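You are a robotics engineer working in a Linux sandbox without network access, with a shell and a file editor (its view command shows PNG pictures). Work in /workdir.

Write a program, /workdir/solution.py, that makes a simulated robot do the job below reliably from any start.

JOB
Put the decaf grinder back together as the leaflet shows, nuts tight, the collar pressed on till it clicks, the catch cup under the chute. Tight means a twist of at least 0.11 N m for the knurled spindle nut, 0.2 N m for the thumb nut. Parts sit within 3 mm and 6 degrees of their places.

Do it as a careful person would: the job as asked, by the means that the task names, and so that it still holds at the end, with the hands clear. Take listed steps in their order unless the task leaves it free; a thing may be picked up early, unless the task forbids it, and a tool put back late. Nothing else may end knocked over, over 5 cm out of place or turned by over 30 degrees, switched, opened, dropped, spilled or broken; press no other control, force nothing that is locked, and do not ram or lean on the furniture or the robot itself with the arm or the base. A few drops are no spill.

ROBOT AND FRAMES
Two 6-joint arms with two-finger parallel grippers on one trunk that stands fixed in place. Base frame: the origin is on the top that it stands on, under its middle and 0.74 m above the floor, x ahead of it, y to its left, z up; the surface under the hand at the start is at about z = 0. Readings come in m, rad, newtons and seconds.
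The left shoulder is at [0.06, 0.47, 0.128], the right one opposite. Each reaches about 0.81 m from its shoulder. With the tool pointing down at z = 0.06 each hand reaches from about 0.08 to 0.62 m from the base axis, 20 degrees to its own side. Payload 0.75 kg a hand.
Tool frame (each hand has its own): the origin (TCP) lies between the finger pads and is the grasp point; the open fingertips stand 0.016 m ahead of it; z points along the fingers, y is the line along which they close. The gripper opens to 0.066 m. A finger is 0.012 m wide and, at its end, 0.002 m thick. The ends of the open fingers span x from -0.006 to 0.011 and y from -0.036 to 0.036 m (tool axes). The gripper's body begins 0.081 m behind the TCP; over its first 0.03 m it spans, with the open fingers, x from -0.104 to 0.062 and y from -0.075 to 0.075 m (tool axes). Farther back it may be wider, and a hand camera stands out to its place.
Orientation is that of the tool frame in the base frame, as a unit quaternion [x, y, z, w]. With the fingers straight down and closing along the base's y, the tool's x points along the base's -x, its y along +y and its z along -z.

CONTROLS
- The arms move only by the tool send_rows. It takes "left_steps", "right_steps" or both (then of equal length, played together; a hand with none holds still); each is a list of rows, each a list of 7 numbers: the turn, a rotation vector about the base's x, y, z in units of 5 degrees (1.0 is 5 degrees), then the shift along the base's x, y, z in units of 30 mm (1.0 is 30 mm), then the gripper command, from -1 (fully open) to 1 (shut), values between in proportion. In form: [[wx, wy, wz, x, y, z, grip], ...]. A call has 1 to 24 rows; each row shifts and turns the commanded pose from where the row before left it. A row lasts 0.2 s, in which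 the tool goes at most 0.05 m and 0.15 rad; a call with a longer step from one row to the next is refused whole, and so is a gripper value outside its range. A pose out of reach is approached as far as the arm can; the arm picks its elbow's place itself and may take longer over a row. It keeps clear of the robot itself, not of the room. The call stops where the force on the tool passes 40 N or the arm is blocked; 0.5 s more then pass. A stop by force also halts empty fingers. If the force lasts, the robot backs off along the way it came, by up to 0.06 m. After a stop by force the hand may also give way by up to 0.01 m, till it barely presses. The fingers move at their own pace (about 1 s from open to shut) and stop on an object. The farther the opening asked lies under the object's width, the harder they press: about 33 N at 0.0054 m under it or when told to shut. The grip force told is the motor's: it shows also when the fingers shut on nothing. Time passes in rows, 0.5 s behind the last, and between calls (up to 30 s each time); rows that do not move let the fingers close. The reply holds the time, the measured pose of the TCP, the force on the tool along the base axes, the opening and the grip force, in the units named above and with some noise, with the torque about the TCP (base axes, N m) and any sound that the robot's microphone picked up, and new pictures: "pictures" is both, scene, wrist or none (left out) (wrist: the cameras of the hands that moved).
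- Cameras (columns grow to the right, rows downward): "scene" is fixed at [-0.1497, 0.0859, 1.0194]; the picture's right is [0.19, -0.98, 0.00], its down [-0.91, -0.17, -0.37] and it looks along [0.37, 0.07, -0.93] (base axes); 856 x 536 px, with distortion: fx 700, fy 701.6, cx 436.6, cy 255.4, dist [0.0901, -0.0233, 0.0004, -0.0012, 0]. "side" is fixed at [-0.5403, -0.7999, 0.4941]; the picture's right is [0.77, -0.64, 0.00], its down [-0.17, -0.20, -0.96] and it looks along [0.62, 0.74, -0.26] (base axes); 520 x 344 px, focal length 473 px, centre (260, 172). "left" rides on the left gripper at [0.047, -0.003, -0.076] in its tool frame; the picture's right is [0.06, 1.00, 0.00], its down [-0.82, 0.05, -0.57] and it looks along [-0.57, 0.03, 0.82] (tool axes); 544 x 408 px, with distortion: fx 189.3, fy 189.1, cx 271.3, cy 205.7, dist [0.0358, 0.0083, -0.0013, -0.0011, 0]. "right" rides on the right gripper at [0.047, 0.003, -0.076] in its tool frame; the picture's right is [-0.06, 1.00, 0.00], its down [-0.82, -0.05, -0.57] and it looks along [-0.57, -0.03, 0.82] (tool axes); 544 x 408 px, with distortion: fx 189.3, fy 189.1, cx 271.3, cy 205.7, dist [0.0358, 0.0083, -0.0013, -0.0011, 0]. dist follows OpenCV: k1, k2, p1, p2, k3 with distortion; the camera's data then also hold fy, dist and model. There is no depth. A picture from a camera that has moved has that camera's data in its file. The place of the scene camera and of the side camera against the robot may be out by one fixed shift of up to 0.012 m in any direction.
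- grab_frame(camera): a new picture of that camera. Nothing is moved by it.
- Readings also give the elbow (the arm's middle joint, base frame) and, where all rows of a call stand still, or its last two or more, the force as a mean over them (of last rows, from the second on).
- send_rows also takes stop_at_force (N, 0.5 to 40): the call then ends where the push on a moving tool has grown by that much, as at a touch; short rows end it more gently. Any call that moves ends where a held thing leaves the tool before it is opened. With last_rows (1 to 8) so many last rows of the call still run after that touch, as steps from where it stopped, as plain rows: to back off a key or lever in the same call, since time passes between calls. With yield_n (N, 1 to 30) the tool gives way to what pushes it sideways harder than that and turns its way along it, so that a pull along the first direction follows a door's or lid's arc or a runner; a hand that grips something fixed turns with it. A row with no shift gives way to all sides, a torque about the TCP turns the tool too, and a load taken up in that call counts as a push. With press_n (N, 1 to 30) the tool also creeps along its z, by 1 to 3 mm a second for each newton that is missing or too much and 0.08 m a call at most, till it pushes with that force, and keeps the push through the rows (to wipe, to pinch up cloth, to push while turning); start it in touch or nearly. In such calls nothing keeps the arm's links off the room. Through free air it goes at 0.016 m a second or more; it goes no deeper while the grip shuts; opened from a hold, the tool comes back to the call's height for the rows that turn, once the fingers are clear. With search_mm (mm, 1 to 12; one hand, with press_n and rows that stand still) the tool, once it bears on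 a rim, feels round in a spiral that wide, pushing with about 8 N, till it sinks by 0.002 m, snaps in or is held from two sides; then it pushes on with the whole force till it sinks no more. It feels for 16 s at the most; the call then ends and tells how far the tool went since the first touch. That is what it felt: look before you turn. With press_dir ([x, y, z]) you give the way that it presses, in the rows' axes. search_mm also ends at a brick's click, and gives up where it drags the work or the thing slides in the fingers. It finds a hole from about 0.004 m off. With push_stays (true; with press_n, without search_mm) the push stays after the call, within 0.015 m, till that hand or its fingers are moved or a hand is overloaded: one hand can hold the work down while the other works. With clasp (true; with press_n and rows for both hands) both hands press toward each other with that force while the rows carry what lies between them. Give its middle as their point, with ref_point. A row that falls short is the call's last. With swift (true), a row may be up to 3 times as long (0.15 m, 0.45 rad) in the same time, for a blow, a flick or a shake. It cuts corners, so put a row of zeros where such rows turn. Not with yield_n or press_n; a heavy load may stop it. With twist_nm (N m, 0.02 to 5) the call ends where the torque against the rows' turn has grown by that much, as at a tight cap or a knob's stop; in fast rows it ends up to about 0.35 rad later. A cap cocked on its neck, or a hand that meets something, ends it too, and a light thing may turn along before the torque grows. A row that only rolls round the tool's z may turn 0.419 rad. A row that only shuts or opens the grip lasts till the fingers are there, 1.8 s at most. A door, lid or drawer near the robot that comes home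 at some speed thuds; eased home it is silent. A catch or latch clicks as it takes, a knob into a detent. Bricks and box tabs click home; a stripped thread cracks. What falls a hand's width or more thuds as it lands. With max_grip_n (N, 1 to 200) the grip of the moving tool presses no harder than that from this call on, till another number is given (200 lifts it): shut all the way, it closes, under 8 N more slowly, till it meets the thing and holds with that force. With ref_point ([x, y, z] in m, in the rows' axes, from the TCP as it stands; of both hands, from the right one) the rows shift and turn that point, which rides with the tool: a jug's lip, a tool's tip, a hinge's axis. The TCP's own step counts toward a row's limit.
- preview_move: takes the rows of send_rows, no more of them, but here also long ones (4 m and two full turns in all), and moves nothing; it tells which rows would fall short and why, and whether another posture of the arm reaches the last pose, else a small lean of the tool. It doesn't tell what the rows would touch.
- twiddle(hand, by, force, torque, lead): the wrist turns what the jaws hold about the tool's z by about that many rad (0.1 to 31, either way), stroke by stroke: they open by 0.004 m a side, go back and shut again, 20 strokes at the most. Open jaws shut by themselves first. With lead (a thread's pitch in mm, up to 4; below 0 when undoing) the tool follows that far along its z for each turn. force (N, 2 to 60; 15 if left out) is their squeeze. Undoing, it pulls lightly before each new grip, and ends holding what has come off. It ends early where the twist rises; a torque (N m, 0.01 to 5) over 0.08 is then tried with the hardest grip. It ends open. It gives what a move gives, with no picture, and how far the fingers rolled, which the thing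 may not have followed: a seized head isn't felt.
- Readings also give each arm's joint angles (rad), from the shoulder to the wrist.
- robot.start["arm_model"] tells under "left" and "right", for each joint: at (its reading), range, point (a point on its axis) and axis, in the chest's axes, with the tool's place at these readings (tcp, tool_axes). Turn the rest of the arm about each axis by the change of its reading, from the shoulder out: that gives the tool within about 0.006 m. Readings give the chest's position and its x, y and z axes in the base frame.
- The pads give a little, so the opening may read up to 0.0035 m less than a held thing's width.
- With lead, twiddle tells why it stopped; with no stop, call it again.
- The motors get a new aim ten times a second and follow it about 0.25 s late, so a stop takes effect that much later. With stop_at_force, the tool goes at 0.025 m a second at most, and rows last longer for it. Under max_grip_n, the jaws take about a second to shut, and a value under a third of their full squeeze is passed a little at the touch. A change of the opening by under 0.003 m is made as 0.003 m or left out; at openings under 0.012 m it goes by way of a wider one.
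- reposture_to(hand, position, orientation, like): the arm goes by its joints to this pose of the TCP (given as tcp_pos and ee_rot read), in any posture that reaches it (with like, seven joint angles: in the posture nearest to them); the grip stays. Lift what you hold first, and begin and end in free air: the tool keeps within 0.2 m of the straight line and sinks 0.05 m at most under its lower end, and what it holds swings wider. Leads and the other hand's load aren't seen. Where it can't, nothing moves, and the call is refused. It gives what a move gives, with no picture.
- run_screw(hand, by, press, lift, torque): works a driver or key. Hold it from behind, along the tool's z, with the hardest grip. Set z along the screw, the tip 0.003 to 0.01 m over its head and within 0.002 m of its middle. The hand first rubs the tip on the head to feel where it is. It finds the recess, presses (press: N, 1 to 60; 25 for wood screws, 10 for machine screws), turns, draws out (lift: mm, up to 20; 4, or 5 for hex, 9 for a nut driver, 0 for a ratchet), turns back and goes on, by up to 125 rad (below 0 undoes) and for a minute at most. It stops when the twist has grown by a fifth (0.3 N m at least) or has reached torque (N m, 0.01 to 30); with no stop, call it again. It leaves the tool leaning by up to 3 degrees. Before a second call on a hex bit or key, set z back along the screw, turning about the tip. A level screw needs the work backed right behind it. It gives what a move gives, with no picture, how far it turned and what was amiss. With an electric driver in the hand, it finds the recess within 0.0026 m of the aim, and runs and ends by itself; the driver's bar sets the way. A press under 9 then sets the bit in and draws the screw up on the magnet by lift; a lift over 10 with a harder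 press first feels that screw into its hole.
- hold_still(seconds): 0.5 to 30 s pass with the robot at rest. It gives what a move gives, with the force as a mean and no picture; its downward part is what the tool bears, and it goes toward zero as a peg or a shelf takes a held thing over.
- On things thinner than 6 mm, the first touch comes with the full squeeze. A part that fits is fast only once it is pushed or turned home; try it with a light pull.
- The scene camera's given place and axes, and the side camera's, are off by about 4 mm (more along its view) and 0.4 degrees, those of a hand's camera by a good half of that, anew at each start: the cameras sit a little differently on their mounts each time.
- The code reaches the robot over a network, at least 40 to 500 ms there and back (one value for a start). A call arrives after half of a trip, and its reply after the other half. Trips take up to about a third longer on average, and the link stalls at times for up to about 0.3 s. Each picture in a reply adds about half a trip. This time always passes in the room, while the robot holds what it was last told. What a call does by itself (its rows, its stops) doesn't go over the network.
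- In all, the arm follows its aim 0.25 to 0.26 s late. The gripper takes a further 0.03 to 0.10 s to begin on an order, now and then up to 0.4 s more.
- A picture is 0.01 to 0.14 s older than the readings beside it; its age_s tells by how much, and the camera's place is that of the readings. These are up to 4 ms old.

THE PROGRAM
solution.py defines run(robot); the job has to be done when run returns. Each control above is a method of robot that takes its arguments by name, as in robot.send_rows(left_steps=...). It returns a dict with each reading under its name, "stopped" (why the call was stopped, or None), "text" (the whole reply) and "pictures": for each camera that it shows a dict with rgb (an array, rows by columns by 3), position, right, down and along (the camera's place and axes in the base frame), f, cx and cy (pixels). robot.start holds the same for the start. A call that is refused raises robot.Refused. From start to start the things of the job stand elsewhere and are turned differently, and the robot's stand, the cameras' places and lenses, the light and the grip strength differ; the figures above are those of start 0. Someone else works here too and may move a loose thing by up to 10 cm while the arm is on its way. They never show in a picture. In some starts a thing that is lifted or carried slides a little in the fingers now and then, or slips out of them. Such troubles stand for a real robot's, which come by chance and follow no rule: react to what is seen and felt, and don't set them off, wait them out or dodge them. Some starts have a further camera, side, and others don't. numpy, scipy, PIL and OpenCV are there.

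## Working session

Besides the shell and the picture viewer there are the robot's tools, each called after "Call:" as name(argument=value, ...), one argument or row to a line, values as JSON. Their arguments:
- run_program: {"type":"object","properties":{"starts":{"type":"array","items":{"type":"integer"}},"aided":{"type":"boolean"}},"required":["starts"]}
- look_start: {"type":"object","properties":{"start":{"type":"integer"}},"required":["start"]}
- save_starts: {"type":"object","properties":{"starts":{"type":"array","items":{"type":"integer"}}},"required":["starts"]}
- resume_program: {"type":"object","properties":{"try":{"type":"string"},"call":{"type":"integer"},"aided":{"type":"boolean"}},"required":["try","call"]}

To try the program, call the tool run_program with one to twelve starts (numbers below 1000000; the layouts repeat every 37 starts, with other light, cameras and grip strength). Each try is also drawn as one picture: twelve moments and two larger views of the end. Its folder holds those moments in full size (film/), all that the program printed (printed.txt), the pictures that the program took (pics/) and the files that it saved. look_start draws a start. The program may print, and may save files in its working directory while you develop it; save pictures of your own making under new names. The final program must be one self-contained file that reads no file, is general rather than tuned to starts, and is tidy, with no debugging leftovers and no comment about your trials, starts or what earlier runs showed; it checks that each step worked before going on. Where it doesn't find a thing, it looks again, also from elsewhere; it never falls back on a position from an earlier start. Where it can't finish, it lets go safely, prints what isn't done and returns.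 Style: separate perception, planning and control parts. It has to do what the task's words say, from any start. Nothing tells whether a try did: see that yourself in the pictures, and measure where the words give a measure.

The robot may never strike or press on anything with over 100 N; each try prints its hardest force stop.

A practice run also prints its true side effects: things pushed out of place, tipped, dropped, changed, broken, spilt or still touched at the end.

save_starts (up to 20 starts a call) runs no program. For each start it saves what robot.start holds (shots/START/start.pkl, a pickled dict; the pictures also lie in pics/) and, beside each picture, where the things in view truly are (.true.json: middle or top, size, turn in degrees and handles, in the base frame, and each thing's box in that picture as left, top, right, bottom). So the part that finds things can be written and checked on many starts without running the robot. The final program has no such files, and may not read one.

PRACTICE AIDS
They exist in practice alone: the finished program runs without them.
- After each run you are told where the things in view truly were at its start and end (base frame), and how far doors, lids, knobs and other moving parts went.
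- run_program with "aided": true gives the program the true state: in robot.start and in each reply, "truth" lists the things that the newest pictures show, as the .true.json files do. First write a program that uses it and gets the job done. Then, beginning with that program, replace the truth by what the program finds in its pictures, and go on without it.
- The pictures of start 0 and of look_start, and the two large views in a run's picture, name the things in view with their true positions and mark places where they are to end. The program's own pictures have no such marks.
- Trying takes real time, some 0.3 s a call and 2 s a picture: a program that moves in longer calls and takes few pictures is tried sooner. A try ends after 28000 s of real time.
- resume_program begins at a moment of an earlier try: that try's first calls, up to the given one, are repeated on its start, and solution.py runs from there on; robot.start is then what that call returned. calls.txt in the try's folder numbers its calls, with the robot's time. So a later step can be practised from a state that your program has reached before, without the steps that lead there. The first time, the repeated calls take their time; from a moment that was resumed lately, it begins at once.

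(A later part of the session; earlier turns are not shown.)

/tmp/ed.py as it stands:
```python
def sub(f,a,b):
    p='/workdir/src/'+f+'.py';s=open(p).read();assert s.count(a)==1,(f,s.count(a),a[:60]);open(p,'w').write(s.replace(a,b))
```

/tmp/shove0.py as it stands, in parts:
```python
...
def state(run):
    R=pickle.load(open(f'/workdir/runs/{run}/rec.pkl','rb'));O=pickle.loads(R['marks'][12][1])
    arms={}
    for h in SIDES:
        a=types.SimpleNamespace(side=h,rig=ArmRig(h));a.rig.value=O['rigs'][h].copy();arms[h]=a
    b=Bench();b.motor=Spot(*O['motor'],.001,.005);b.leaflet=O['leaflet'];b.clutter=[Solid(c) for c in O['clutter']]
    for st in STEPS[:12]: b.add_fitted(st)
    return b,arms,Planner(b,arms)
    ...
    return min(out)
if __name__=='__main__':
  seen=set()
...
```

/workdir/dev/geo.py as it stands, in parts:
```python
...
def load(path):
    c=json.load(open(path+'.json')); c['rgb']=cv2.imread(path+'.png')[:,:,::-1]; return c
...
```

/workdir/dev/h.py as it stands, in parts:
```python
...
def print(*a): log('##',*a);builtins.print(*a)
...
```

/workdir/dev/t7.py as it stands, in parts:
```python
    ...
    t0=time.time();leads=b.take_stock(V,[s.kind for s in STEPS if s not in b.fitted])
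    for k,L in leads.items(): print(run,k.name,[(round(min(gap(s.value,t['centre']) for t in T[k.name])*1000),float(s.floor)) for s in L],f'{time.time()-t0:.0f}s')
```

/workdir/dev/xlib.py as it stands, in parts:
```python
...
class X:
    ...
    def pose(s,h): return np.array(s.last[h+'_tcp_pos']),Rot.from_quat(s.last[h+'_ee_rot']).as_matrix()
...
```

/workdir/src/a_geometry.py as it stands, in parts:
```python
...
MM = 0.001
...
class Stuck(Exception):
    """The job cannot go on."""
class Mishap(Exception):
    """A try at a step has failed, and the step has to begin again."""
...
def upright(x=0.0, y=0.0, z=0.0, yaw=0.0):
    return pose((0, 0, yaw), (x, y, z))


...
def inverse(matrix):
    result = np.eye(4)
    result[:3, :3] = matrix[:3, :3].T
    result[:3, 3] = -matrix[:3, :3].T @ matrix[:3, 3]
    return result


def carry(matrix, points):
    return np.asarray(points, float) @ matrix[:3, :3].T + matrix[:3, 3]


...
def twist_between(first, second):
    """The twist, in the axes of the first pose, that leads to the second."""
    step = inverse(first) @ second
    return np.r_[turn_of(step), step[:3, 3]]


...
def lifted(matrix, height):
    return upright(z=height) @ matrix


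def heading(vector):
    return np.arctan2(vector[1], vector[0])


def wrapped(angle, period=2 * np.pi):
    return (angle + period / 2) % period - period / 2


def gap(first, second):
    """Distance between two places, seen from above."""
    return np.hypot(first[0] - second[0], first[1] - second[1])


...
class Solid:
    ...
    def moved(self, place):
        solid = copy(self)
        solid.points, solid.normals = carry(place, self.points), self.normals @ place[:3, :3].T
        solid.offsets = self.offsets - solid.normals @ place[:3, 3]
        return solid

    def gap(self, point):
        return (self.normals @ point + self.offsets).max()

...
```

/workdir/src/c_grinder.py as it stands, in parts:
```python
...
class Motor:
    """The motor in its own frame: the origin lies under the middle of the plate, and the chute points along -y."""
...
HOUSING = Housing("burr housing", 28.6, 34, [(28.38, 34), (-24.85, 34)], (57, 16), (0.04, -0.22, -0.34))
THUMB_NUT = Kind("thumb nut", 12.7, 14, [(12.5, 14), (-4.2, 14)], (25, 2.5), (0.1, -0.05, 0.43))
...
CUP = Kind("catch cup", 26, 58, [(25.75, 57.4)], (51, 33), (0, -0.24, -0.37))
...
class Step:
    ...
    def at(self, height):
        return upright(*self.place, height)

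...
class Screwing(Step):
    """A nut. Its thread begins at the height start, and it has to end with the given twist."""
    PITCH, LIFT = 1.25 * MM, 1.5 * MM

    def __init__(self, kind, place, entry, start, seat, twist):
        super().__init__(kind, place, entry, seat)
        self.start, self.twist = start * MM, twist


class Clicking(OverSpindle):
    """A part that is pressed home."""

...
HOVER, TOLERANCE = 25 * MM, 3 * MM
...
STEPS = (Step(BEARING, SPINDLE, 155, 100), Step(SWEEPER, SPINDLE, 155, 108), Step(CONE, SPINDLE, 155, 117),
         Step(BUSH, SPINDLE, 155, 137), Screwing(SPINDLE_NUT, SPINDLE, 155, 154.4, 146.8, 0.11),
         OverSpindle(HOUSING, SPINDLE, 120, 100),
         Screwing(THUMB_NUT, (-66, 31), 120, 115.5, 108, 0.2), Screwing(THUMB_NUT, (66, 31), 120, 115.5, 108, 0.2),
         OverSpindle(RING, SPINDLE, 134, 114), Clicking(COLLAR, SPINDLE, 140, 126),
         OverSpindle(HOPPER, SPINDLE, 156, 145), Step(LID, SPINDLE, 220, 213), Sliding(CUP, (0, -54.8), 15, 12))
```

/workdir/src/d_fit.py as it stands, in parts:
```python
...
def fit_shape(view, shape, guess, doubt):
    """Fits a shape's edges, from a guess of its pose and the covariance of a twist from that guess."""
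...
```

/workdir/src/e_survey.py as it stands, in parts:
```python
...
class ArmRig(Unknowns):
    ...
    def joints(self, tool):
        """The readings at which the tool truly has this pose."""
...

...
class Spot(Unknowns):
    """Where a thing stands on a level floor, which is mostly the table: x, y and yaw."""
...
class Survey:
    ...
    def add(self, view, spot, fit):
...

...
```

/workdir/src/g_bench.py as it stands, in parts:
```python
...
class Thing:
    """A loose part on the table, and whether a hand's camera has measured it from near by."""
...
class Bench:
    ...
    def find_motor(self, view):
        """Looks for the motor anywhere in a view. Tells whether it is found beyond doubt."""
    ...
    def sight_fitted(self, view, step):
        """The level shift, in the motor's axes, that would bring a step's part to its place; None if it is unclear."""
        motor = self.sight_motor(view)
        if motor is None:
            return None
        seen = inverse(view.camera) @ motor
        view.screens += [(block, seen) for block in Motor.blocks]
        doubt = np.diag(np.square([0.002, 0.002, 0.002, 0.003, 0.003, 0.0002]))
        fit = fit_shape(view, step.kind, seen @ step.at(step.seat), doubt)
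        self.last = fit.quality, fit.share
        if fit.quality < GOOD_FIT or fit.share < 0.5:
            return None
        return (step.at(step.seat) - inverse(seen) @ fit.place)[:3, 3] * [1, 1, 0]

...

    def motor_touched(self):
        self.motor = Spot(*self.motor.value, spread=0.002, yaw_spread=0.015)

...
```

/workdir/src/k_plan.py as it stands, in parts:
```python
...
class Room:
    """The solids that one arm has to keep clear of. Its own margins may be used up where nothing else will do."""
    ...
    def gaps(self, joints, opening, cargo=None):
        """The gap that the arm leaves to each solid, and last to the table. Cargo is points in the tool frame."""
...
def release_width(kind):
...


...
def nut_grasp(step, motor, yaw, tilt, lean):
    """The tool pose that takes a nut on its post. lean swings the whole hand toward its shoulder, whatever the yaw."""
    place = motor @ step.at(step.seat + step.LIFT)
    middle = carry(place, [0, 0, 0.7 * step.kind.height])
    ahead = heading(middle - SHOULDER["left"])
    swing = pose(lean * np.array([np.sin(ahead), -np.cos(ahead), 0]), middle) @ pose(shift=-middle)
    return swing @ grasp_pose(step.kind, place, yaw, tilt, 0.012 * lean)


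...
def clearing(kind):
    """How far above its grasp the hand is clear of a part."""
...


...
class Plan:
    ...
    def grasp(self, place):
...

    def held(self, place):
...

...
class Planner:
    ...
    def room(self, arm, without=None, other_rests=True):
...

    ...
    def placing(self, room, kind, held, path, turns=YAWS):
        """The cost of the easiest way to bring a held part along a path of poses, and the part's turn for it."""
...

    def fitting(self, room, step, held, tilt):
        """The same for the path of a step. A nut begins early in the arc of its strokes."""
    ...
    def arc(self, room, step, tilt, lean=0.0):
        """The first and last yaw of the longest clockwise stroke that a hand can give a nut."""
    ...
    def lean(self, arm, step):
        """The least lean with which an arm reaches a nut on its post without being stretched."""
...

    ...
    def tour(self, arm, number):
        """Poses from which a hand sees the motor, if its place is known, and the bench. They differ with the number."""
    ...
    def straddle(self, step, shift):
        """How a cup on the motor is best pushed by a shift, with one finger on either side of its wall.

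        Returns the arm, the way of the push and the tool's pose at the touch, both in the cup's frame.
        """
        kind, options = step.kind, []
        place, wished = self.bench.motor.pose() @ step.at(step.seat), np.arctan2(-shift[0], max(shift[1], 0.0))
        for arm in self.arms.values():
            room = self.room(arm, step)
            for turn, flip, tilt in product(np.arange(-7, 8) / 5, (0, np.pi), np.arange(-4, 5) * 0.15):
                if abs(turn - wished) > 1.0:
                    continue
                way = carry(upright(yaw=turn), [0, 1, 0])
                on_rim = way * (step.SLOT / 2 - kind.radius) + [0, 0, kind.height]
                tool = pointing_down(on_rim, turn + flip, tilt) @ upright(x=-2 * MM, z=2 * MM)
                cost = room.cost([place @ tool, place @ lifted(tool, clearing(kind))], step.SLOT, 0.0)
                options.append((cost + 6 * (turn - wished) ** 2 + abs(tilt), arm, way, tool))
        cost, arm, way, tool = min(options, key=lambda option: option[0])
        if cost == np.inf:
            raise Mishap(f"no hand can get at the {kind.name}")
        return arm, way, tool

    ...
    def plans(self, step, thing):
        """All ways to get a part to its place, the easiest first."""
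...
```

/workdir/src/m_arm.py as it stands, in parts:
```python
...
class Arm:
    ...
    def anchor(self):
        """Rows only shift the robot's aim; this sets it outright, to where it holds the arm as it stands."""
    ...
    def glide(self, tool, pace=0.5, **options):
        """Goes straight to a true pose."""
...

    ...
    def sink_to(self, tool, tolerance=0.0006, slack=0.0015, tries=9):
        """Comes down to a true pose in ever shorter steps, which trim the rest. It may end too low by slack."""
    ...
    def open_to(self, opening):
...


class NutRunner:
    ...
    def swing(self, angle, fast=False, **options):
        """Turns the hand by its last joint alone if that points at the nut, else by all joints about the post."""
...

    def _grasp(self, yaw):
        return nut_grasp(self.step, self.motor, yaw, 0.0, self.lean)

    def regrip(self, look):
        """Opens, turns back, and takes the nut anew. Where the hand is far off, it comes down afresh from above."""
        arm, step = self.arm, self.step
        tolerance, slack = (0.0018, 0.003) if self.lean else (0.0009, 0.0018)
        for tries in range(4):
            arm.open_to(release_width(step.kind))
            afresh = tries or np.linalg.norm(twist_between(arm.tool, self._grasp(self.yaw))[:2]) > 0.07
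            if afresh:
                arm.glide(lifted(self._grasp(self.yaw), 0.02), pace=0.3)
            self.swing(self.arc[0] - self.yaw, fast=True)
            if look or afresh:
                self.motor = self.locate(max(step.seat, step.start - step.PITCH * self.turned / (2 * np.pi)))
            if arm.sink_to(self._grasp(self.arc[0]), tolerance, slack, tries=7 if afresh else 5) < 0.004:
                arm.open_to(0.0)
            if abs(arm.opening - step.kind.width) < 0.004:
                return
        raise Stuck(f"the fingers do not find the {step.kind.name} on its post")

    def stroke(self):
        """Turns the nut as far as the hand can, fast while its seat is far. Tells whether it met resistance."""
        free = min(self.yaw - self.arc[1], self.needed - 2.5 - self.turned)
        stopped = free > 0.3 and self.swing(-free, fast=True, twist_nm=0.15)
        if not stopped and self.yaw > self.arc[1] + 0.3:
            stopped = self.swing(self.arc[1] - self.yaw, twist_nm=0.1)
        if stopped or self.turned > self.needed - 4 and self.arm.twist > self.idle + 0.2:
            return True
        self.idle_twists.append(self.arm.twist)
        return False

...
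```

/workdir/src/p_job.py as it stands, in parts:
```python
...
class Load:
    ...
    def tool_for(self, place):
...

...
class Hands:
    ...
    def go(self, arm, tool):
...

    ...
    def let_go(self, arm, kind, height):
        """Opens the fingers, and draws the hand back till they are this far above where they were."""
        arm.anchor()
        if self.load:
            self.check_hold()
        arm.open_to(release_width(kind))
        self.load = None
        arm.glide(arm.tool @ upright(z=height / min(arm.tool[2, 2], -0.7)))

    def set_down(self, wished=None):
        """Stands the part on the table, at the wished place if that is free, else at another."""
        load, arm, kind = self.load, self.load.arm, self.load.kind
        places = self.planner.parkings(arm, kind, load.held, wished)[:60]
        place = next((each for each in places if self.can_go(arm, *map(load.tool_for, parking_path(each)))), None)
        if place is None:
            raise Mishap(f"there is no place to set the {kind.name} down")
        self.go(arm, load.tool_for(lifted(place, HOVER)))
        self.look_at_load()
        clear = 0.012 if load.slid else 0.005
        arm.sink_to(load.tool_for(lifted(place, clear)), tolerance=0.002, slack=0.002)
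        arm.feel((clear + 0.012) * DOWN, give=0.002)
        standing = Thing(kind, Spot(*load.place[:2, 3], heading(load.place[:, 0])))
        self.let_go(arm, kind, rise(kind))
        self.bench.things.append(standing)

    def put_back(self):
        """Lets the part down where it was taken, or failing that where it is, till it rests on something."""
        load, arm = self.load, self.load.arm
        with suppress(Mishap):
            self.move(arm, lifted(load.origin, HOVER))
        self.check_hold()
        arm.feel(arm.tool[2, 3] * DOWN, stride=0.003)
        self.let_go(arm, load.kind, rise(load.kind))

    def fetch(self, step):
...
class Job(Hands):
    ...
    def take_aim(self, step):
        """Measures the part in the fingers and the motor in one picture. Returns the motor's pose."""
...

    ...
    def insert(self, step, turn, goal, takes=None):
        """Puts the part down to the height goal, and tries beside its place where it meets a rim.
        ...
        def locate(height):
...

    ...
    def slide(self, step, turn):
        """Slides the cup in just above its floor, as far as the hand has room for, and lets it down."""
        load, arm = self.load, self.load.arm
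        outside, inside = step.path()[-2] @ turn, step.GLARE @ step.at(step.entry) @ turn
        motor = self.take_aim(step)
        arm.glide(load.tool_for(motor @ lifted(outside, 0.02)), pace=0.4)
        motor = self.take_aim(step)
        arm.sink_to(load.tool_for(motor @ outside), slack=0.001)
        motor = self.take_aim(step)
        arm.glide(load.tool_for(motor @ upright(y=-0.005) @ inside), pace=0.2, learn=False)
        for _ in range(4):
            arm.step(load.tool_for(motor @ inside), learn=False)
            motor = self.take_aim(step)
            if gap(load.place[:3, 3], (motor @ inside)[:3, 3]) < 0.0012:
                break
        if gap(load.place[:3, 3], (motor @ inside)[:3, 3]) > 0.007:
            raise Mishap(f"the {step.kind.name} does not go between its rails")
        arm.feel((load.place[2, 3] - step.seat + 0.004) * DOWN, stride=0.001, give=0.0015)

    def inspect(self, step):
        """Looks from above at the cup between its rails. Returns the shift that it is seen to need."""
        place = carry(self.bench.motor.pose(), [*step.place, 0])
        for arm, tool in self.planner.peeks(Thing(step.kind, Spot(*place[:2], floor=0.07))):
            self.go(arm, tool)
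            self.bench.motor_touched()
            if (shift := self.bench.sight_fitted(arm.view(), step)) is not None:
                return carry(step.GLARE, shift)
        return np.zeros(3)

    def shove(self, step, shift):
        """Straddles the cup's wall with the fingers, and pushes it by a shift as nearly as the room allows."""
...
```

Call:
resume_program(
  try="056_start344646",
  call=922,
  aided=true,
)

```text
start 344646: the program ran to its end; ended at 1235 s after 6 calls; force stops 0; side effects: none; picture: runs/060_start344646/film.png
truly, at the start (base frame, m): grinder motor middle [0.366, 0.137, 0.078], turned -88.0 degrees; brass bearing middle [0.399, 0.33, 0.004], turned -130.0 degrees; sweeper middle [0.377, 0.431, 0.005], turned -177.0 degrees; cone burr middle [0.454, 0.421, 0.01], turned 122.0 degrees; red bush middle [0.237, 0.468, 0.005], turned 40.0 degrees; burr housing middle [0.172, 0.335, 0.017], turned 83.0 degrees; ring burr middle [0.162, 0.168, 0.014], turned -135.0 degrees; bean hopper middle [0.453, -0.015, 0.038], turned -4.0 degrees; knobbed lid middle [0.2, -0.179, 0.014], turned -92.0 degrees; catch cup middle [0.376, -0.148, 0.029], turned -65.0 degrees; knurled spindle nut middle [0.328, 0.434, 0.006], turned 160.0 degrees; thumb nut middle [0.603, -0.025, 0.007], turned 48.0 degrees; thumb nut middle [0.473, -0.163, 0.007], turned 104.0 degrees; grind collar middle [0.188, -0.049, 0.015], turned 13.0 degrees; grinder leaflet middle [0.605, 0.311, 0.133], turned -89.0 degrees
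truly, at the end (base frame, m): grinder motor middle [0.366, 0.138, 0.078], turned -88.0 degrees; brass bearing middle [0.397, 0.138, 0.104], turned -151.0 degrees; sweeper middle [0.396, 0.139, 0.112], turned 138.0 degrees; cone burr middle [0.397, 0.139, 0.127], turned 125.0 degrees; burr housing middle [0.397, 0.139, 0.117], turned 92.0 degrees; ring burr middle [0.398, 0.139, 0.128], turned -102.0 degrees; bean hopper middle [0.398, 0.139, 0.183], turned -149.0 degrees; knobbed lid middle [0.398, 0.14, 0.227], turned 1.0 degrees; catch cup middle [0.299, 0.137, 0.041], turned 175.0 degrees; knurled spindle nut middle [0.397, 0.139, 0.153], turned 149.0 degrees; thumb nut middle [0.394, 0.205, 0.115], turned 6.0 degrees; thumb nut middle [0.399, 0.073, 0.115], turned -70.0 degrees; grind collar middle [0.397, 0.139, 0.141], turned 45.0 degrees; grinder leaflet middle [0.605, 0.311, 0.133], turned -89.0 degrees
start [0.3018, 0.1401, 0.0587] [0.881, 0.366, 0.276, -0.114] 0.0569 0.1 [1.0, -0.2, -1.1] cup [0.304, 0.137, 0.041] 0 [0.012, 0.07]
still [0.3017, 0.1402, 0.0589] [0.881, 0.366, 0.276, -0.114] 0.0569 0.0 [0.0, 0.3, -0.7] cup [0.304, 0.137, 0.041] 0 [0.012, 0.07]
z [ 0.40315064  0.40318667 -0.82152911]
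0 [0.2985, 0.1378, 0.0558] [0.882, 0.367, 0.273, -0.11] 0.0569 0.3 [6.7, 19.7, -1.5] cup [0.302, 0.137, 0.041] 0 [0.012, 0.07]
1 [0.2945, 0.1366, 0.0643] [0.881, 0.367, 0.275, -0.113] 0.0569 0.0 [5.7, 19.1, -2.4] cup [0.3, 0.137, 0.041] 0 [0.012, 0.07]
2 [0.2908, 0.1334, 0.0718] [0.881, 0.367, 0.275, -0.113] 0.0569 0.1 [5.5, 18.1, -1.9] cup [0.299, 0.136, 0.041] 0 [0.012, 0.07]
3 [0.2871, 0.1299, 0.0799] [0.881, 0.367, 0.276, -0.113] 0.0569 0.0 [4.4, 17.1, -1.9] cup [0.299, 0.137, 0.041] 0 [0.012, 0.07]
4 [0.283, 0.1264, 0.0877] [0.881, 0.367, 0.276, -0.113] 0.0569 0.1 [4.0, 17.9, -1.3] cup [0.299, 0.137, 0.041] 0 [0.012, 0.07]
```

```bash
cd /workdir && cp /tmp/final_056.py solution.py; sed -n '/^class Planner/,/    def arc/p' src/k_plan.py; cat /tmp/shove1.py | head -40; ls dev shots | head -80 | tr '\n' ' '
```

```text
class Planner:
    YAWS = np.arange(-np.pi, np.pi, np.pi / 12)
    # Ways to hold a part: the hand's tilt, and how much higher than usual the fingers take it.
    GRIPS = list(product((0.0, -0.2, 0.2, -0.4, 0.4, -0.6, 0.6, 0.75, 0.9, 1.1), [0.0]))
    FITTING_GRIPS = {Screwing: list(product((0.0, 0.2, 0.3, 0.4), [0.0])),
                     Sliding: list(product(np.arange(-6, 12) / 10, [0.0, 0.012]))}
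    TURNING_GRIPS = list(product((0.0, -0.3, 0.3, -0.55, 0.55, -0.65, 0.65, -0.75, 0.8, -0.9, 0.95), [0.0]))
    MOST_TURN = 1.85
    # Views of the motor that show how an arm differs from its readings: out, sideways, height, yaw and tilt.
    MOTOR_VIEWS = {"left": ((0.02, 0, 0.27, 0, 0), (0, 0.05, 0.22, -1.2, 0), (0.02, -0.05, 0.22, 1.2, 0),
                            (-0.08, 0, 0.22, 0, 0.35), (0.02, 0, 0.21, -2, -0.1), (-0.06, 0.06, 0.24, -0.6, -0.2)),
                   "right": ((-0.08, 0, 0.24, 0, 0), (-0.1, 0.08, 0.2, -0.8, 0), (-0.1, -0.08, 0.2, 0.8, 0.2),
                             (-0.16, 0, 0.16, 0, 0.3))}
    # Views that cover the bench: x, y and yaw.
    BENCH_VIEWS = {"left": ((0.13, 0.22, 0), (0.32, 0.36, -1.5), (0.3, 0.52, -1.5), (0.24, 0.58, 2.0)),
                   "right": ((0.42, -0.1, 0.6), (0.45, -0.24, 0.3), (0.33, -0.12, 1.5), (0.14, -0.17, 0),
                             (0.3, -0.28, 1.5))}

    def __init__(self, bench, arms):
        self.bench, self.arms = bench, arms

    def other(self, arm):
        return self.arms["left" if arm.side == "right" else "right"]

    def room(self, arm, without=None, other_rests=True):
        other = self.other(arm)
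        tool = rest_pose(other.side) if other_rests else other.tool
        centres, radii = arm_balls(other.side, other.rig.joints(tool), tool, FULL_OPENING)
        bones = [Solid(corners(ball - radius, ball + radius)) for ball, radius in zip(centres, radii) if radius > 0.02]
        hand = Solid(corners((-0.105, -0.075, -0.15), (0.063, 0.075, FINGERTIP))).moved(tool)
        return Room(arm, [*self.bench.solids(without), *KEEP_OUT, *TRUNK, *bones, hand])

    def grasps(self, room, kind, place, grips, firm=True):
        """All free grasps of a part at a place, the easiest first. A firm one takes the sweeper at its vanes' ends."""
        yaws = self.YAWS
        if kind is SWEEPER:
            yaws = heading(place[:, 0]) + (self.YAWS[::6] if firm else self.YAWS)
        elif kind is HOUSING:
            yaws = heading(place[:, 0]) + np.add.outer([0, np.pi], np.outer([-1, 1], [0.3, 0.55, 0.8, 1.05])).ravel()
        elif kind.period:
            yaws = heading(place[:, 0]) + np.array([0, np.pi])
        plans = []
        for yaw, (tilt, lift) in product(yaws, grips):
            skew = round(wrapped(yaw - heading(place[:, 0]), kind.period or 2 * np.pi), 3)
            plan = Plan(tilt_cost(tilt) + 3 * bool(lift), room.arm, kind, yaw, tilt, lift, skew)
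            plan.cost += room.cost([plan.grasp(place), plan.lookout(place)], open_width(kind))
            plans.append(replace(plan, cost=plan.cost + 4, lift=-0.7 * MM) if kind is SWEEPER and skew else plan)
        return easiest_first(plans)

    def placing(self, room, kind, held, path, turns=YAWS):
        """The cost of the easiest way to bring a held part along a path of poses, and the part's turn for it."""
        costs = [room.cost([place @ upright(yaw=turn) @ inverse(held) for place in path[::-1]], release_width(kind))
                 for turn in turns]
        return min(costs), turns[np.argmin(costs)]

    def fitting(self, room, step, held, tilt):
        """The same for the path of a step. A nut begins early in the arc of its strokes."""
        path = [self.bench.motor.pose() @ place for place in step.path()]
        if not isinstance(step, Screwing):
            turns = {HOUSING: (0, np.pi), CUP: np.arange(0, 2 * np.pi, 0.08)}.get(step.kind, self.YAWS)
            return self.placing(room, step.kind, held, path, turns)
        first, last = self.arc(room, step, tilt)
        if first - last < 0.9:
            return np.inf, 0.0
        yaws = np.linspace(first, last, 11)[:5]
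        cost, turn = self.placing(room, step.kind, held, path, yaws - heading(-(path[0] @ inverse(held))[:3, 0]))
        return cost + 10 / (first - last) - 1.8, turn

    def _direct(self, room, step, place):
        """Plans by which one arm takes a part from a place and fits it."""
        known = room.known_costs
        plans = self.grasps(room, step.kind, place, self.FITTING_GRIPS.get(type(step), self.GRIPS))
        for plan in plans:
            key = (plan.tilt, plan.lift, plan.yaw if step.kind is HOUSING else None)
            if key not in known:
                known[key] = self.fitting(room, step, plan.held(place), plan.tilt)[0]
            plan.cost += known[key] + (8 if plan.tilt and isinstance(step, Screwing) else 0.5 * tilt_cost(plan.tilt))
        return easiest_first(plans)

    def _relays(self, rooms, fitters, step, thing):
        """Plans by which an arm moves a part to a free place from where one of the fitters can go on."""
        kind, place, plans = step.kind, thing.spot.pose(), []
        for room in rooms:
            grasps = self.grasps(room, kind, place, self.GRIPS, firm=False)[:40]
            firsts = list({plan.tilt: plan for plan in grasps[::-1]}.values())[::-1][:3]
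            for spot in self._free_places(room, kind)[:12] if grasps else []:
                spot = spot @ upright(yaw=thing.spot.value[2])
                costs = [self.placing(room, kind, plan.held(place), [lifted(spot, HOVER), spot])[0] for plan in firsts]
                if min(costs) == np.inf:
                    continue
                onward = [plan.cost for fitter in fitters for plan in self._direct(fitter, step, spot)]
                if not onward:
                    continue
                rest = dict(zip([plan.tilt for plan in firsts], np.array(costs) + min(onward)))
                plans += [replace(plan, cost=plan.cost + rest[plan.tilt] + 1, relay=spot)
                          for plan in grasps if plan.tilt in rest]
                if min(rest.values()) < min(cost for fitter in fitters for cost in fitter.known_costs.values()) + 3:
                    break
        return plans

    def _turns(self, plan):
        """The ways in which a grasp can turn a fallen part toward upright, or else merely move it."""
        form, plans = plan.kind, [replace(plan, cost=plan.cost + 18)]
        for sense, short in product((1, -1), (0.0, 0.1, 0.2, 0.3)):
            turn, facing = min(form.angle, self.MOST_TURN) - short, plan.skew + np.arccos(sense)
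            if abs(plan.tilt + sense * turn) < 1.15 and (form.period is None or np.cos(facing) > 0.9):
                turned = fallen(form.part, round(form.angle - turn, 3))
                change = upright(yaw=facing) @ form.inner @ inverse(turned.inner)
                plans.append(replace(plan, cost=plan.cost + 25 * short, turned=(turned, change)))
        return plans

    def _rightings(self, room, kind, place):
        """Plans by which an arm stands a fallen part up, or brings it nearer to that."""
        plans, known = [], room.known_costs
        for plan in chain.from_iterable(map(self._turns, self.grasps(room, kind, place, self.TURNING_GRIPS))):
            form, held = plan.turned[0] if plan.turned else kind, plan.held(place)
            key = (form, plan.tilt, round(held[0, 2], 2))
            if key not in known:
                known[key] = min(((self.placing(room, form, held, parking_path(spot))[0], spot)
                                  for spot in self._free_places(room, kind)[:3]),
                                 key=lambda option: option[0], default=(np.inf, None))
            plans.append(replace(plan, cost=plan.cost + known[key][0], relay=known[key][1]))
        return plans

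    def _free_places(self, room, kind):
        """Bare places on the table, first those that are roomy and in easy reach of this arm and the left one."""
        points = np.array(list(product(np.arange(0.08, 0.5, 0.015), np.arange(-0.2, 0.5, 0.015), [0.005])))
        gaps = np.maximum.reduceat(room.normals @ points.T + room.offsets[:, None], room.firsts)[:-1].min(axis=0)
        gaps -= np.hypot(*kind.corners[:, :2].T).max()
        reaches = np.array([gap(points.T, SHOULDER[side]) for side in (room.arm.side, "left")])
        strain = (np.maximum(reaches - 0.47, 0) + np.maximum(0.3 - reaches, 0)).sum(axis=0) - np.minimum(gaps, 0.06)
        places = []
        for point in points[[k for k in np.argsort(strain) if gaps[k] > 0.018]]:
            if all(gap(point, other) > 0.04 for other in places):
                places.append(point)
        return [upright(*point[:2]) for point in places]

    def arc(self, room, step, tilt, lean=0.0):
exec(open('/tmp/shove0.py').read().split("if __name__")[0])
seen=set()
for f in sorted(glob.glob('/workdir/runs/0[34]*/rec.pkl'),reverse=True):
    run=f.split('/')[-2];lay=int(run.split('start')[1])%37
    if lay in seen or len(seen)>15: continue
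    try: b,arms,P=state(run)
    except Exception as e: continue
    seen.add(lay);b.add_fitted(step);o=[];t0=time.time()
    for sh in ((0,3),(2,2),(-2,2),(2,0),(-2,0)):
        a,way,tool=P.straddle(step,np.r_[sh,0]*MM);T=b.motor.pose()@step.at(step.seat)@tool
        o.append(f"{a.side[0]} {np.arctan2(-way[0],way[1]):.1f} t{np.arccos(-tool[2,2]):.1f} g{P.room(a,step).gaps(a.rig.joints(T),step.SLOT).min()*1000:.0f} e{a.rig.joints(T)[2]:.1f}")
    print(lay,' | '.join(o),f'{(time.time()-t0)/5:.1f}s')
dev: a1.py a2.py a3.py a4.py a5.py a6.py a7.py a8.py b1.py b2.py b3.py ba.py c1.py c2.py c3.py c4.py c5.py c6.py c7.py c8.py c9.py d1.py d2.py d3.py d4.py d5.py d6.py d7.py dlib.py e1.py e2.py e3.py e4.py e5.py e_flip.py e_go.py e_pole.py e_res.py e_self.py e_top.py e_up.py f1.py f2.py f3.py f4.py f5.py f6.py final.sh g1.py g2.py g3.py g4.py g5.py g6.py g7.py g8.py g9.py geo.py h.py judge.py k1.py k2.py k3.py k4.py k5.py k6.py k7.py k8.py kin.py l1.py lib.py mk.sh mont.py old.py p1.py p2.py p3.py p4.py p5.py 
```

```bash
cd /workdir && export OMP_NUM_THREADS=1 OPENBLAS_NUM_THREADS=1; cat /tmp/shove0.py | head -24; ls runs/*/rec.pkl | sed 's/runs\///;s/\/rec.pkl//' | grep -E '^0(3|4|5)' | tr '\n' ' '; cat /tmp/insp3.py | head -40
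```

```text
import sys,pickle,glob,numpy as np,types,time
exec(open('/workdir/solution.py').read().split('# ---- dev harness')[0])
np.set_printoptions(precision=2,suppress=True,linewidth=200)
def state(run):
    R=pickle.load(open(f'/workdir/runs/{run}/rec.pkl','rb'));O=pickle.loads(R['marks'][12][1])
    arms={}
    for h in SIDES:
        a=types.SimpleNamespace(side=h,rig=ArmRig(h));a.rig.value=O['rigs'][h].copy();arms[h]=a
    b=Bench();b.motor=Spot(*O['motor'],.001,.005);b.leaflet=O['leaflet'];b.clutter=[Solid(c) for c in O['clutter']]
    for st in STEPS[:12]: b.add_fitted(st)
    return b,arms,Planner(b,arms)
step=STEPS[-1];SHUT=Solid(np.r_[FINGER,FINGER*[1,-1,1]])
WALL=np.concatenate([circle(25.75*MM,z,72) for z in np.arange(.012,.0581,.002)])
def straddle(b,arms,P):
    M=b.motor.pose();place=M@step.at(step.seat);out=[]
    for a in arms.values():
        room=P.room(a)
        for turn,flip,tilt in product((-.6,-.4,-.2,0,.2,.4,.6),(1,-1),np.arange(-6,12)/10):
            yaw=heading(M[:,0])+turn+np.arccos(flip)
            tool=grasp_pose(CUP,place,yaw,tilt,.008)@upright(y=-flip*(.02575-.006))
            out.append((room.cost([tool,withdrawn(tool,.03)],.012)+3*abs(turn)+abs(tilt),a.side,turn,flip,tilt,a.rig.joints(tool)[2]))
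    return min(out)
def shove(b,arms,P):
    M=b.motor.pose();place=M@step.at(step.seat);out=[];inward=M[:3,1];rooms=[P.room(a) for a in arms.values()]
030_start0 030_start1 030_start2 030_start3 030_start4 030_start5 030_start6 030_start8 031_start10 031_start11 031_start12 031_start13 031_start15 031_start16 031_start17 031_start27 031_start35 031_start36 031_start7 031_start9 033_start49 033_start50 033_start52 033_start53 033_start62 033_start72 034_start72 035_start125 035_start129 035_start130 035_start131 035_start132 035_start133 035_start134 035_start135 035_start136 035_start137 035_start139 035_start140 036_start30 036_start31 036_start32 036_start33 037_start32 038_start30 039_start31 040_start32 041_start67 042_start34 043_start131 043_start134 043_start136 043_start139 043_start15 043_start16 043_start30 043_start31 043_start32 043_start33 044_start16 045_start49 048_start16 048_start44 048_start47 048_start73 049_start44 049_start47 049_start53 049_start73 050_start44 051_start44 052_start47 054_start44 055_start73 import pickle,numpy as np
exec(open('/workdir/solution.py').read().split('# ---- dev harness')[0])
np.set_printoptions(precision=2,suppress=True,linewidth=200)
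step=STEPS[-1];C=pickle.load(open('/tmp/insp2.pkl','rb'))
def mk(rims): return Kind('c',26,58,rims,(51,33),None)
V={'now':CUP,'26/58':mk([(26,58)]),'two':mk([(26,58),(-24.6,58)]),'25.5/58':mk([(25.5,58)]),'form':fallen(CUP,0.0)}
res={k:[] for k in V};tiles=[]
for n,im,fo,ce,di,sc,pl,q,loc in C:
    v=View.__new__(View);v.image,v.focal,v.centre,v.distortion=im,fo,ce,di;v.size=np.array(im.shape[1::-1]);v._grain={}
    v.screens=[(FINGER_SOLID,p) for p in sc]+[(b,pl) for b in Motor.blocks]
    for k,kind in V.items():
        f=fit_shape(v,kind,pl@step.at(step.seat),np.diag(np.square([0.002,0.002,0.002,0.003,0.003,0.0002])))
        s=(inverse(pl)@f.place)[:2,3]*1000;res[k].append([*(s-loc),f.quality,f.share])
    if len(tiles)<8 and n in('048_start16','049_start53','049_start73','053_start84137','053_start140317','046_start269087','053_start2504','046_start607496'):
        c=v.project(carry(pl,[0,-.05,.06])).astype(int);S=4;t=cv2.resize(np.clip(im[c[1]-48:c[1]+48,c[0]-48:c[0]+48,::-1]*1.5,0,255).astype(np.uint8),None,fx=S,fy=S,interpolation=cv2.INTER_CUBIC)
        shape=Motor();P=np.r_[circle(.026,.070,40,loc/1000),shape.edges(inverse(pl)[:3,3])[0]]
        for p in v.project(carry(pl,P)): cv2.circle(t,tuple(np.round((p-c+48+.5)*S-.5).astype(int).tolist()),1,(0,0,255),-1)
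        if t.shape[:2]==(384,384): tiles.append(t)
for k,r in res.items():
    r=np.array(r);print(k,'mean',r.mean(0),'sd',r.std(0),'max',np.abs(r[:,:2]-r[:,:2].mean(0)).max(0))
print(np.array(res['now'])[:,1].round(1))
tiles+=[tiles[0]*0]*(8-len(tiles));cv2.imwrite('/tmp/m.png',np.vstack([np.hstack(tiles[:4]),np.hstack(tiles[4:])]))
```

```bash
cd /workdir && export OMP_NUM_THREADS=1 OPENBLAS_NUM_THREADS=1; cat > /tmp/cupgap.py <<'E'
exec(open('/tmp/shove0.py').read().split("step=STEPS[-1]")[0])
step=STEPS[-1]
def report(tag,b,arms,P,thing):
    b.things=[thing];t0=time.time();plans=P.plans(step,thing);p=plans[0];place=thing.spot.pose();via=''
    if p.relay is not None:
        via=f'via {p.arm.side[0]} {p.cost:.0f}';thing.spot=Spot(*p.relay[:2,3]);place=thing.spot.pose();p=P.plans(step,thing)[0]
    b.things=[];room=P.room(p.arm);held=p.held(place);c,yaw=P.fitting(room,step,held,p.tilt);M=b.motor.pose();o=[]
    for sh in (0,4,8,12):
        T=M@upright(y=-sh*MM)@step.at(step.entry)@upright(yaw=yaw)@inverse(held);g=room.gaps(p.arm.rig.joints(T),release_width(CUP))*1000
        o.append(f'{g[1]:.0f}/{g[2]:.0f}/{np.delete(g,[1,2]).min():.0f}')
    print(tag,f'myaw {np.degrees(b.motor.value[2]):.0f}',p.arm.side[0],f'cost {p.cost:.1f} tilt {p.tilt} lift {p.lift} rel yaw {np.degrees(wrapped(heading(-T[:3,0])-b.motor.value[2]-np.pi/2)):.0f}','body/chute/rest',*o,via,f'{time.time()-t0:.0f}s',flush=True)
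if __name__=='__main__':
    seen=set()
    b,arms,P=state('030_start0');b.motor=Spot(.366,.138,np.radians(-88));b.clutter=[];report('L28',b,arms,P,Thing(CUP,Spot(.376,-.148)))
    for f in sorted(glob.glob('/workdir/runs/0[34]*/rec.pkl'),reverse=True):
        run=f.split('/')[-2];lay=int(run.split('start')[1])%37
        if lay in seen: continue
        try: b,arms,P=state(run);O=pickle.loads(pickle.load(open(f,'rb'))['marks'][12][1]);v=[v for n,v in O['things'] if n=='catch cup'][0]
        except Exception as e: continue
        seen.add(lay);report(lay,b,arms,P,Thing(CUP,Spot(*v)))
E
timeout 560 python3 /tmp/cupgap.py
```

```text
L28 myaw -88 r cost 4.1 tilt -0.6 lift 0.0 rel yaw -134 body/chute/rest 2/6/22 6/6/26 9/6/30 13/6/30  4s
36 myaw 85 l cost 23.5 tilt 0.5 lift 0.012 rel yaw 63 body/chute/rest -2/-1/7 -1/-1/9 3/-1/12 7/-1/15 via r 26 77s
16 myaw -88 r cost 2.8 tilt -0.3 lift 0.0 rel yaw 166 body/chute/rest 17/15/6 21/15/5 25/15/4 29/16/4  4s
10 myaw 97 l cost 5.5 tilt -0.3 lift 0.012 rel yaw -139 body/chute/rest 1/6/5 5/6/9 8/6/13 11/6/17 via r 7 111s
7 myaw 89 l cost 23.4 tilt 0.5 lift 0.012 rel yaw 60 body/chute/rest -2/1/11 -0/1/13 4/1/16 8/1/16 via r 24 113s
12 myaw 97 l cost 4.3 tilt 0.5 lift 0.0 rel yaw 1 body/chute/rest 25/18/3 29/18/7 33/19/10 37/21/14  4s
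33 myaw -19 r cost 2.5 tilt -0.6 lift 0.0 rel yaw -172 body/chute/rest 18/16/30 22/16/30 26/16/30 30/17/30  5s
32 myaw 178 l cost 1.6 tilt -0.3 lift 0.0 rel yaw -179 body/chute/rest 24/18/9 28/18/13 31/19/17 34/20/20 via r 5 15s
31 myaw -6 r cost 2.3 tilt -0.6 lift 0.0 rel yaw 170 body/chute/rest 17/16/30 21/16/30 25/16/30 29/16/30  4s
30 myaw 10 r cost 2.3 tilt -0.6 lift 0.0 rel yaw 161 body/chute/rest 13/14/30 17/14/30 21/14/30 25/15/30  4s
15 myaw 109 l cost 3.3 tilt -0.5 lift 0.0 rel yaw -140 body/chute/rest 3/8/16 7/8/20 10/8/23 14/8/27 via r 5 13s
28 myaw -86 r cost 3.6 tilt -0.6 lift 0.0 rel yaw -134 body/chute/rest 2/6/22 6/6/26 9/6/30 12/6/30  5s
25 myaw -91 l cost 1.6 tilt -0.3 lift 0.0 rel yaw -179 body/chute/rest 24/18/9 28/18/13 31/19/17 34/20/20 via r 5 17s
23 myaw -88 l cost 1.7 tilt -0.3 lift 0.0 rel yaw 179 body/chute/rest 24/18/9 28/18/13 31/19/17 34/21/21  7s
20 myaw -93 l cost 2.8 tilt -0.6 lift 0.0 rel yaw -164 body/chute/rest 14/15/30 18/15/30 22/15/30 26/16/30  6s
34 myaw -85 l cost 1.4 tilt -0.3 lift 0.0 rel yaw -180 body/chute/rest 24/18/9 28/18/13 31/19/17 34/21/21  7s
29 myaw -92 l cost 1.7 tilt -0.3 lift 0.0 rel yaw -177 body/chute/rest 23/18/8 27/18/12 30/18/16 34/20/20 via r 3 18s
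26 myaw -92 l cost 2.3 tilt -0.4 lift 0.0 rel yaw -164 body/chute/rest 15/14/14 19/14/18 23/14/22 27/16/26  6s
24 myaw -104 l cost 1.7 tilt -0.3 lift 0.0 rel yaw 178 body/chute/rest 23/18/9 27/18/12 30/19/16 34/20/20 via r 3 17s
22 myaw -6 r cost 1.7 tilt -0.3 lift 0.0 rel yaw -178 body/chute/rest 23/18/9 27/18/13 31/19/16 34/20/20  8s
21 myaw -85 l cost 1.4 tilt -0.3 lift 0.0 rel yaw -180 body/chute/rest 24/18/9 28/18/13 31/19/17 34/21/21  6s
19 myaw -87 l cost 1.6 tilt -0.3 lift 0.0 rel yaw -179 body/chute/rest 24/18/9 28/18/13 31/19/17 34/20/20 via r 6 17s
18 myaw -93 r cost 3.0 tilt -0.6 lift 0.0 rel yaw -140 body/chute/rest 4/8/24 8/8/28 12/8/30 16/8/30  3s
14 myaw -90 l cost 2.3 tilt -0.4 lift 0.0 rel yaw -162 body/chute/rest 14/14/13 18/14/17 22/14/21 26/15/25  7s
13 myaw -93 l cost 1.4 tilt -0.3 lift 0.0 rel yaw -180 body/chute/rest 24/18/9 28/18/13 31/19/17 34/21/21  8s
9 myaw -5 r cost 1.6 tilt -0.3 lift 0.0 rel yaw -179 body/chute/rest 24/18/9 28/18/13 31/19/17 34/20/21  7s
27 myaw 82 l cost 7.1 tilt -0.3 lift 0.012 rel yaw -137 body/chute/rest 0/6/6 4/6/8 8/6/7 10/6/6  53s
11 myaw 160 l cost 2.3 tilt -0.4 lift 0.0 rel yaw 164 body/chute/rest 15/14/14 19/14/18 23/14/22 27/16/26  5s
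```

```bash
cd /workdir && python3 - <<'E'
import sys;sys.path.insert(0,'/tmp')
from ed import sub
# ---- model
sub('c_grinder','''    """A nut. Its thread begins at the height start, and it has to end with the given twist."""
    PITCH, LIFT = 1.25 * MM, 1.5 * MM

    def __init__(self, kind, place, entry, start, seat, twist):
        super().__init__(kind, place, entry, seat)
        self.start, self.twist = start * MM, twist
''','''    """A nut. Its thread begins at the height start, and it has to end with the given twist.

    While the fingers turn it, they keep higher by a lift, so that their tips pass over what it holds down.
    """
    PITCH = 1.25 * MM

    def __init__(self, kind, place, entry, start, seat, twist):
        super().__init__(kind, place, entry, seat)
        self.start, self.twist, self.lift = start * MM, twist, (3.0 if kind is THUMB_NUT else 1.5) * MM
''')
sub('k_plan','step.seat + step.LIFT','step.seat + step.lift')
# ---- planning
sub('k_plan','''        """The same for the path of a step. A nut begins early in the arc of its strokes."""
        path = [self.bench.motor.pose() @ place for place in step.path()]
        if not isinstance(step, Screwing):
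            turns = {HOUSING: (0, np.pi), CUP: np.arange(0, 2 * np.pi, 0.08)}.get(step.kind, self.YAWS)
            return self.placing(room, step.kind, held, path, turns)
''','''        """The same for the path of a step. A nut begins early in the arc of its strokes."""
        path = [self.bench.motor.pose() @ place for place in step.path()]
        if isinstance(step, Sliding):
            cost, turn = self.placing(room, step.kind, held, path, np.arange(0, 2 * np.pi, 0.08))
            tool = path[-1] @ upright(yaw=turn) @ inverse(held)
            return cost + max(0.0, 6 - self.finger_room(room.arm, step, tool) / MM), turn
        if not isinstance(step, Screwing):
            return self.placing(room, step.kind, held, path, (0, np.pi) if step.kind is HOUSING else self.YAWS)
''')
sub('k_plan','''    def _direct(self, room, step, place):''','''    def finger_room(self, arm, step, tool):
        """The room that a hand has to spare before the motor's body when it lets go of a step's part."""
        body = Motor.blocks[0].moved(self.bench.motor.pose())
        return Room(arm, [body]).gaps(arm.rig.joints(tool), release_width(step.kind))[0]

    def _direct(self, room, step, place):''')
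sub('k_plan','''                cost = room.cost([place @ tool, place @ lifted(tool, clearing(kind))], step.SLOT, 0.0)
''','''                above = pose(shift=-shift) @ lifted(tool, clearing(kind))
                cost = room.cost([place @ tool, place @ above], step.SLOT, 0.0)
''')
# ---- perception
sub('g_bench','''        """The level shift, in the motor's axes, that would bring a step's part to its place; None if it is unclear."""''',
'''        """Seeks the cup along its rails. Returns the shift to its place, in the motor's axes; None if it is unclear."""''')
sub('g_bench','''        fit = fit_shape(view, step.kind, seen @ step.at(step.seat), doubt)
''','''        places = [seen @ upright(y=-short) @ step.at(step.seat) for short in np.arange(0, 0.035, 0.005)]
        fits = [fit_shape(view, step.kind, place, doubt) for place in places]
        fit = max(fits, key=lambda each: each.quality * each.share)
        fit = fit_shape(view, step.kind, fit.place, doubt)
''')
sub('g_bench','''    def motor_touched(self):''','''    def lose_fitted(self, step):
        self.fitted.remove(step)
        del self.shape.covers[step]
        self.lost[step.kind] = carry(self.motor.pose(), [*step.place, 0])[:2]

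    def motor_touched(self):''')
# ---- nut runner
sub('m_arm','''    def _grasp(self, yaw):''','''    def grasp(self, yaw):''')
s=open('/workdir/src/m_arm.py').read()
a=s.index('    def regrip(self, look):');b=s.index('    def stroke(self):')
s=s[:a]+'''    def regrip(self, look):
        """Opens, turns back, and takes the nut anew. A hand that is far off or snags comes down afresh from above."""
        arm, step = self.arm, self.step
        tolerance, slack = (0.0018, 0.003) if self.lean else (0.0009, 0.0018)
        for tries in range(3):
            arm.open_to(release_width(step.kind))
            afresh = tries or np.linalg.norm(twist_between(arm.tool, self.grasp(self.yaw))[:2]) > 0.07
            if afresh:
                arm.glide(lifted(self.grasp(self.yaw), 0.02), pace=0.3)
            elif arm.tool[2, 3] < self.grasp(self.yaw)[2, 3] - slack - MM:
                arm.step(self.grasp(self.yaw))
            start = arm.tool[:3, 3]
            snagged = self.swing(self.arc[0] - self.yaw, fast=True, **({} if afresh else {"twist_nm": 0.15}))
            if gap(arm.tool[:3, 3], start) > 0.007 and not afresh:
                break
            if snagged:
                continue
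            if look or afresh:
                self.motor = self.locate(max(step.seat, step.start - step.PITCH * self.turned / (2 * np.pi)))
            if arm.sink_to(self.grasp(self.arc[0]), tolerance, slack, tries=7 if afresh else 5) < 0.004:
                arm.open_to(0.0)
            if abs(arm.opening - step.kind.width) < 0.004:
                return
        raise Mishap(f"the fingers do not find the {step.kind.name} on its post")

'''+s[b:]
open('/workdir/src/m_arm.py','w').write(s)
# ---- job
sub('p_job','''        self.load = None
        runner.run()
''','''        self.load = None
        self.run_down(runner)

    def return_to(self, runner):
        """Finds the motor anew, and brings the hand back over a nut that it has begun."""
        arm, step = runner.arm, runner.step
        arm.anchor()
        arm.open_to(release_width(step.kind))
        if arm.tool[2, 3] < 0.2:
            arm.glide(lifted(arm.tool, 0.04), pace=0.3)
        self.find_motor()
        self.tour(arm.side)
        runner.motor, runner.lean = self.bench.motor.pose(), self.planner.lean(arm, step)
        runner.arc = self.planner.arc(self.planner.room(arm), step, 0.0, runner.lean)
        arm.open_to(release_width(step.kind))
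        self.go(arm, lifted(runner.grasp(runner.arc[0]), HOVER))

    def run_down(self, runner):
        for tries in range(4):
            try:
                if tries:
                    self.return_to(runner)
                runner.run()
                return
            except Mishap as mishap:
                print(f"Trying again: {mishap}.")
        raise Stuck(f"the {runner.step.kind.name} could not be run down")
''')
sub('p_job','''        outside, inside = step.path()[-2] @ turn, step.GLARE @ step.at(step.entry) @ turn
        motor = self.take_aim(step)
''','''        outside, inside = step.path()[-2] @ turn, step.GLARE @ step.at(step.entry) @ turn
        motor = self.take_aim(step)
        inside = upright(y=min(0.0, self.planner.finger_room(arm, step, load.tool_for(motor @ inside)))) @ inside
''')
sub('p_job','''                return carry(step.GLARE, shift)
        return np.zeros(3)
''','''                return carry(step.GLARE, shift)
        self.bench.lose_fitted(step)
        raise Mishap(f"the {step.kind.name} does not stand between its rails")
''')
E
sed -n '/^class Stuck/,/^def /p' src/a_geometry.py; sed -n '/^class Solid/,/^def /p;/^def gap/,/^$/p' src/a_geometry.py; sed -n '/^class Fit/,/^def refit/p' src/d_fit.py | head -60
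```

```text
class Stuck(Exception):
    """The job cannot go on."""


class Mishap(Exception):
    """A try at a step has failed, and the step has to begin again."""


class Slipped(Mishap):
    """A part has left the fingers."""


# ======================================================================================================================
# Geometry
# ======================================================================================================================

def pose(turn=(0, 0, 0), shift=(0, 0, 0)):
def gap(first, second):
    """Distance between two places, seen from above."""
    return np.hypot(first[0] - second[0], first[1] - second[1])

class Solid:
    """A convex body, given by its corners."""

    def __init__(self, points, margin=0.0):
        self.points = np.asarray(points, float)
        planes = np.unique(ConvexHull(self.points).equations.round(7), axis=0)
        self.normals, self.offsets = planes[:, :3], planes[:, 3] - margin

    def moved(self, place):
        solid = copy(self)
        solid.points, solid.normals = carry(place, self.points), self.normals @ place[:3, :3].T
        solid.offsets = self.offsets - solid.normals @ place[:3, 3]
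        return solid

    def gap(self, point):
        return (self.normals @ point + self.offsets).max()

    def hides(self, eye, points):
        """Which of the points the eye cannot see past this body."""
        start = self.normals @ eye + self.offsets
        slope = (points - eye) @ self.normals.T
        crossing = -start / np.where(np.abs(slope) < 1e-12, 1e-12, slope)
        enters = np.where(slope < 0, crossing, 0).max(axis=1)
        leaves = np.where(slope >= 0, crossing, 1).min(axis=1)
        return enters < np.minimum(leaves, 1) - 1e-3


def cylinder(radius, height, margin=0.0):
class Fit:
    """A shape's pose in the camera's frame, with what the edges alone tell about twists from there."""
    place: np.ndarray
    quality: float = 0.0
    share: float = 0.0
    count: int = 0
    information: np.ndarray = None
    pull: np.ndarray = None

    def measurement(self, jitter):
        """The twist that the edges tell, and its information once the covariance jitter is allowed for."""
        kept = np.linalg.inv(np.eye(6) + self.information @ jitter)
        information = kept @ self.information
        return np.linalg.solve(information + np.eye(6), kept @ self.pull), information


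def rough_fit(view, shape, guess, root):
    """Searches, on ever finer grids, those directions of doubt that move the outline by more than a pixel."""
    place, span = guess, None
    while True:
        outline = Outline(view, shape, place)
        if len(outline.points) < 12:
            return place
        if span is None:
            motion = outline.outward_motion @ root / np.sqrt(len(outline.points))
            _, sizes, ways = np.linalg.svd(motion, full_matrices=False)
            span, ways = 3.2 * sizes, ways @ root.T / np.maximum(sizes, 1e-6)[:, None]
        step = 0.7
        while np.prod(2 * np.floor(span / step) + 1) > 6000:
            step *= 1.1
        grid = np.array(list(product(*[np.arange(-count, count + 1) * step for count in np.floor(span / step)])))
        place = place @ twisted(grid[outline.support(view, grid @ ways, round(0.8 * step, 1)).argmax()] @ ways)
        if step < 0.9:
            return place
        span = np.minimum(span, 1.8 * step)


def fit_shape(view, shape, guess, doubt):
    """Fits a shape's edges, from a guess of its pose and the covariance of a twist from that guess."""
    place = rough_fit(view, shape, guess, np.linalg.cholesky(doubt))
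    prior = np.zeros((7, 7))
    prior[:6, :6], prior[6, 6] = np.linalg.inv(doubt), 0.15 ** -2
    swell = 0.0
    for reach in (3.0, 2.0, 1.5, 1.5):
        outline = Outline(view, shape, place)
        if len(outline.points) < 12:
            return Fit(guess)
        offsets, trust = view.nearest_edges(outline.pixels, outline.normals, reach)
        slopes = np.c_[outline.outward_motion, np.ones(len(offsets))]
        so_far, step = np.r_[twist_between(guess, place), 0.0], np.r_[np.zeros(6), swell]
        for _ in range(4):
            misses = offsets - slopes @ step
            weights = trust / (1 + (4 * misses / reach) ** 2) / (0.2 * reach) ** 2
            normal = slopes.T @ (slopes * weights[:, None])
            step = np.linalg.solve(normal + prior, slopes.T @ (weights * offsets) - prior @ so_far)
        place, swell = place @ twisted(step[:6]), step[6]
    misses = offsets - slopes @ step
    pull = slopes.T @ (weights * misses) - prior[6] * swell
    shared = normal[:6, 6] / (normal[6, 6] + prior[6, 6])
    return Fit(place, np.mean(trust * (np.abs(misses) < 0.7)), outline.share, len(offsets),
```

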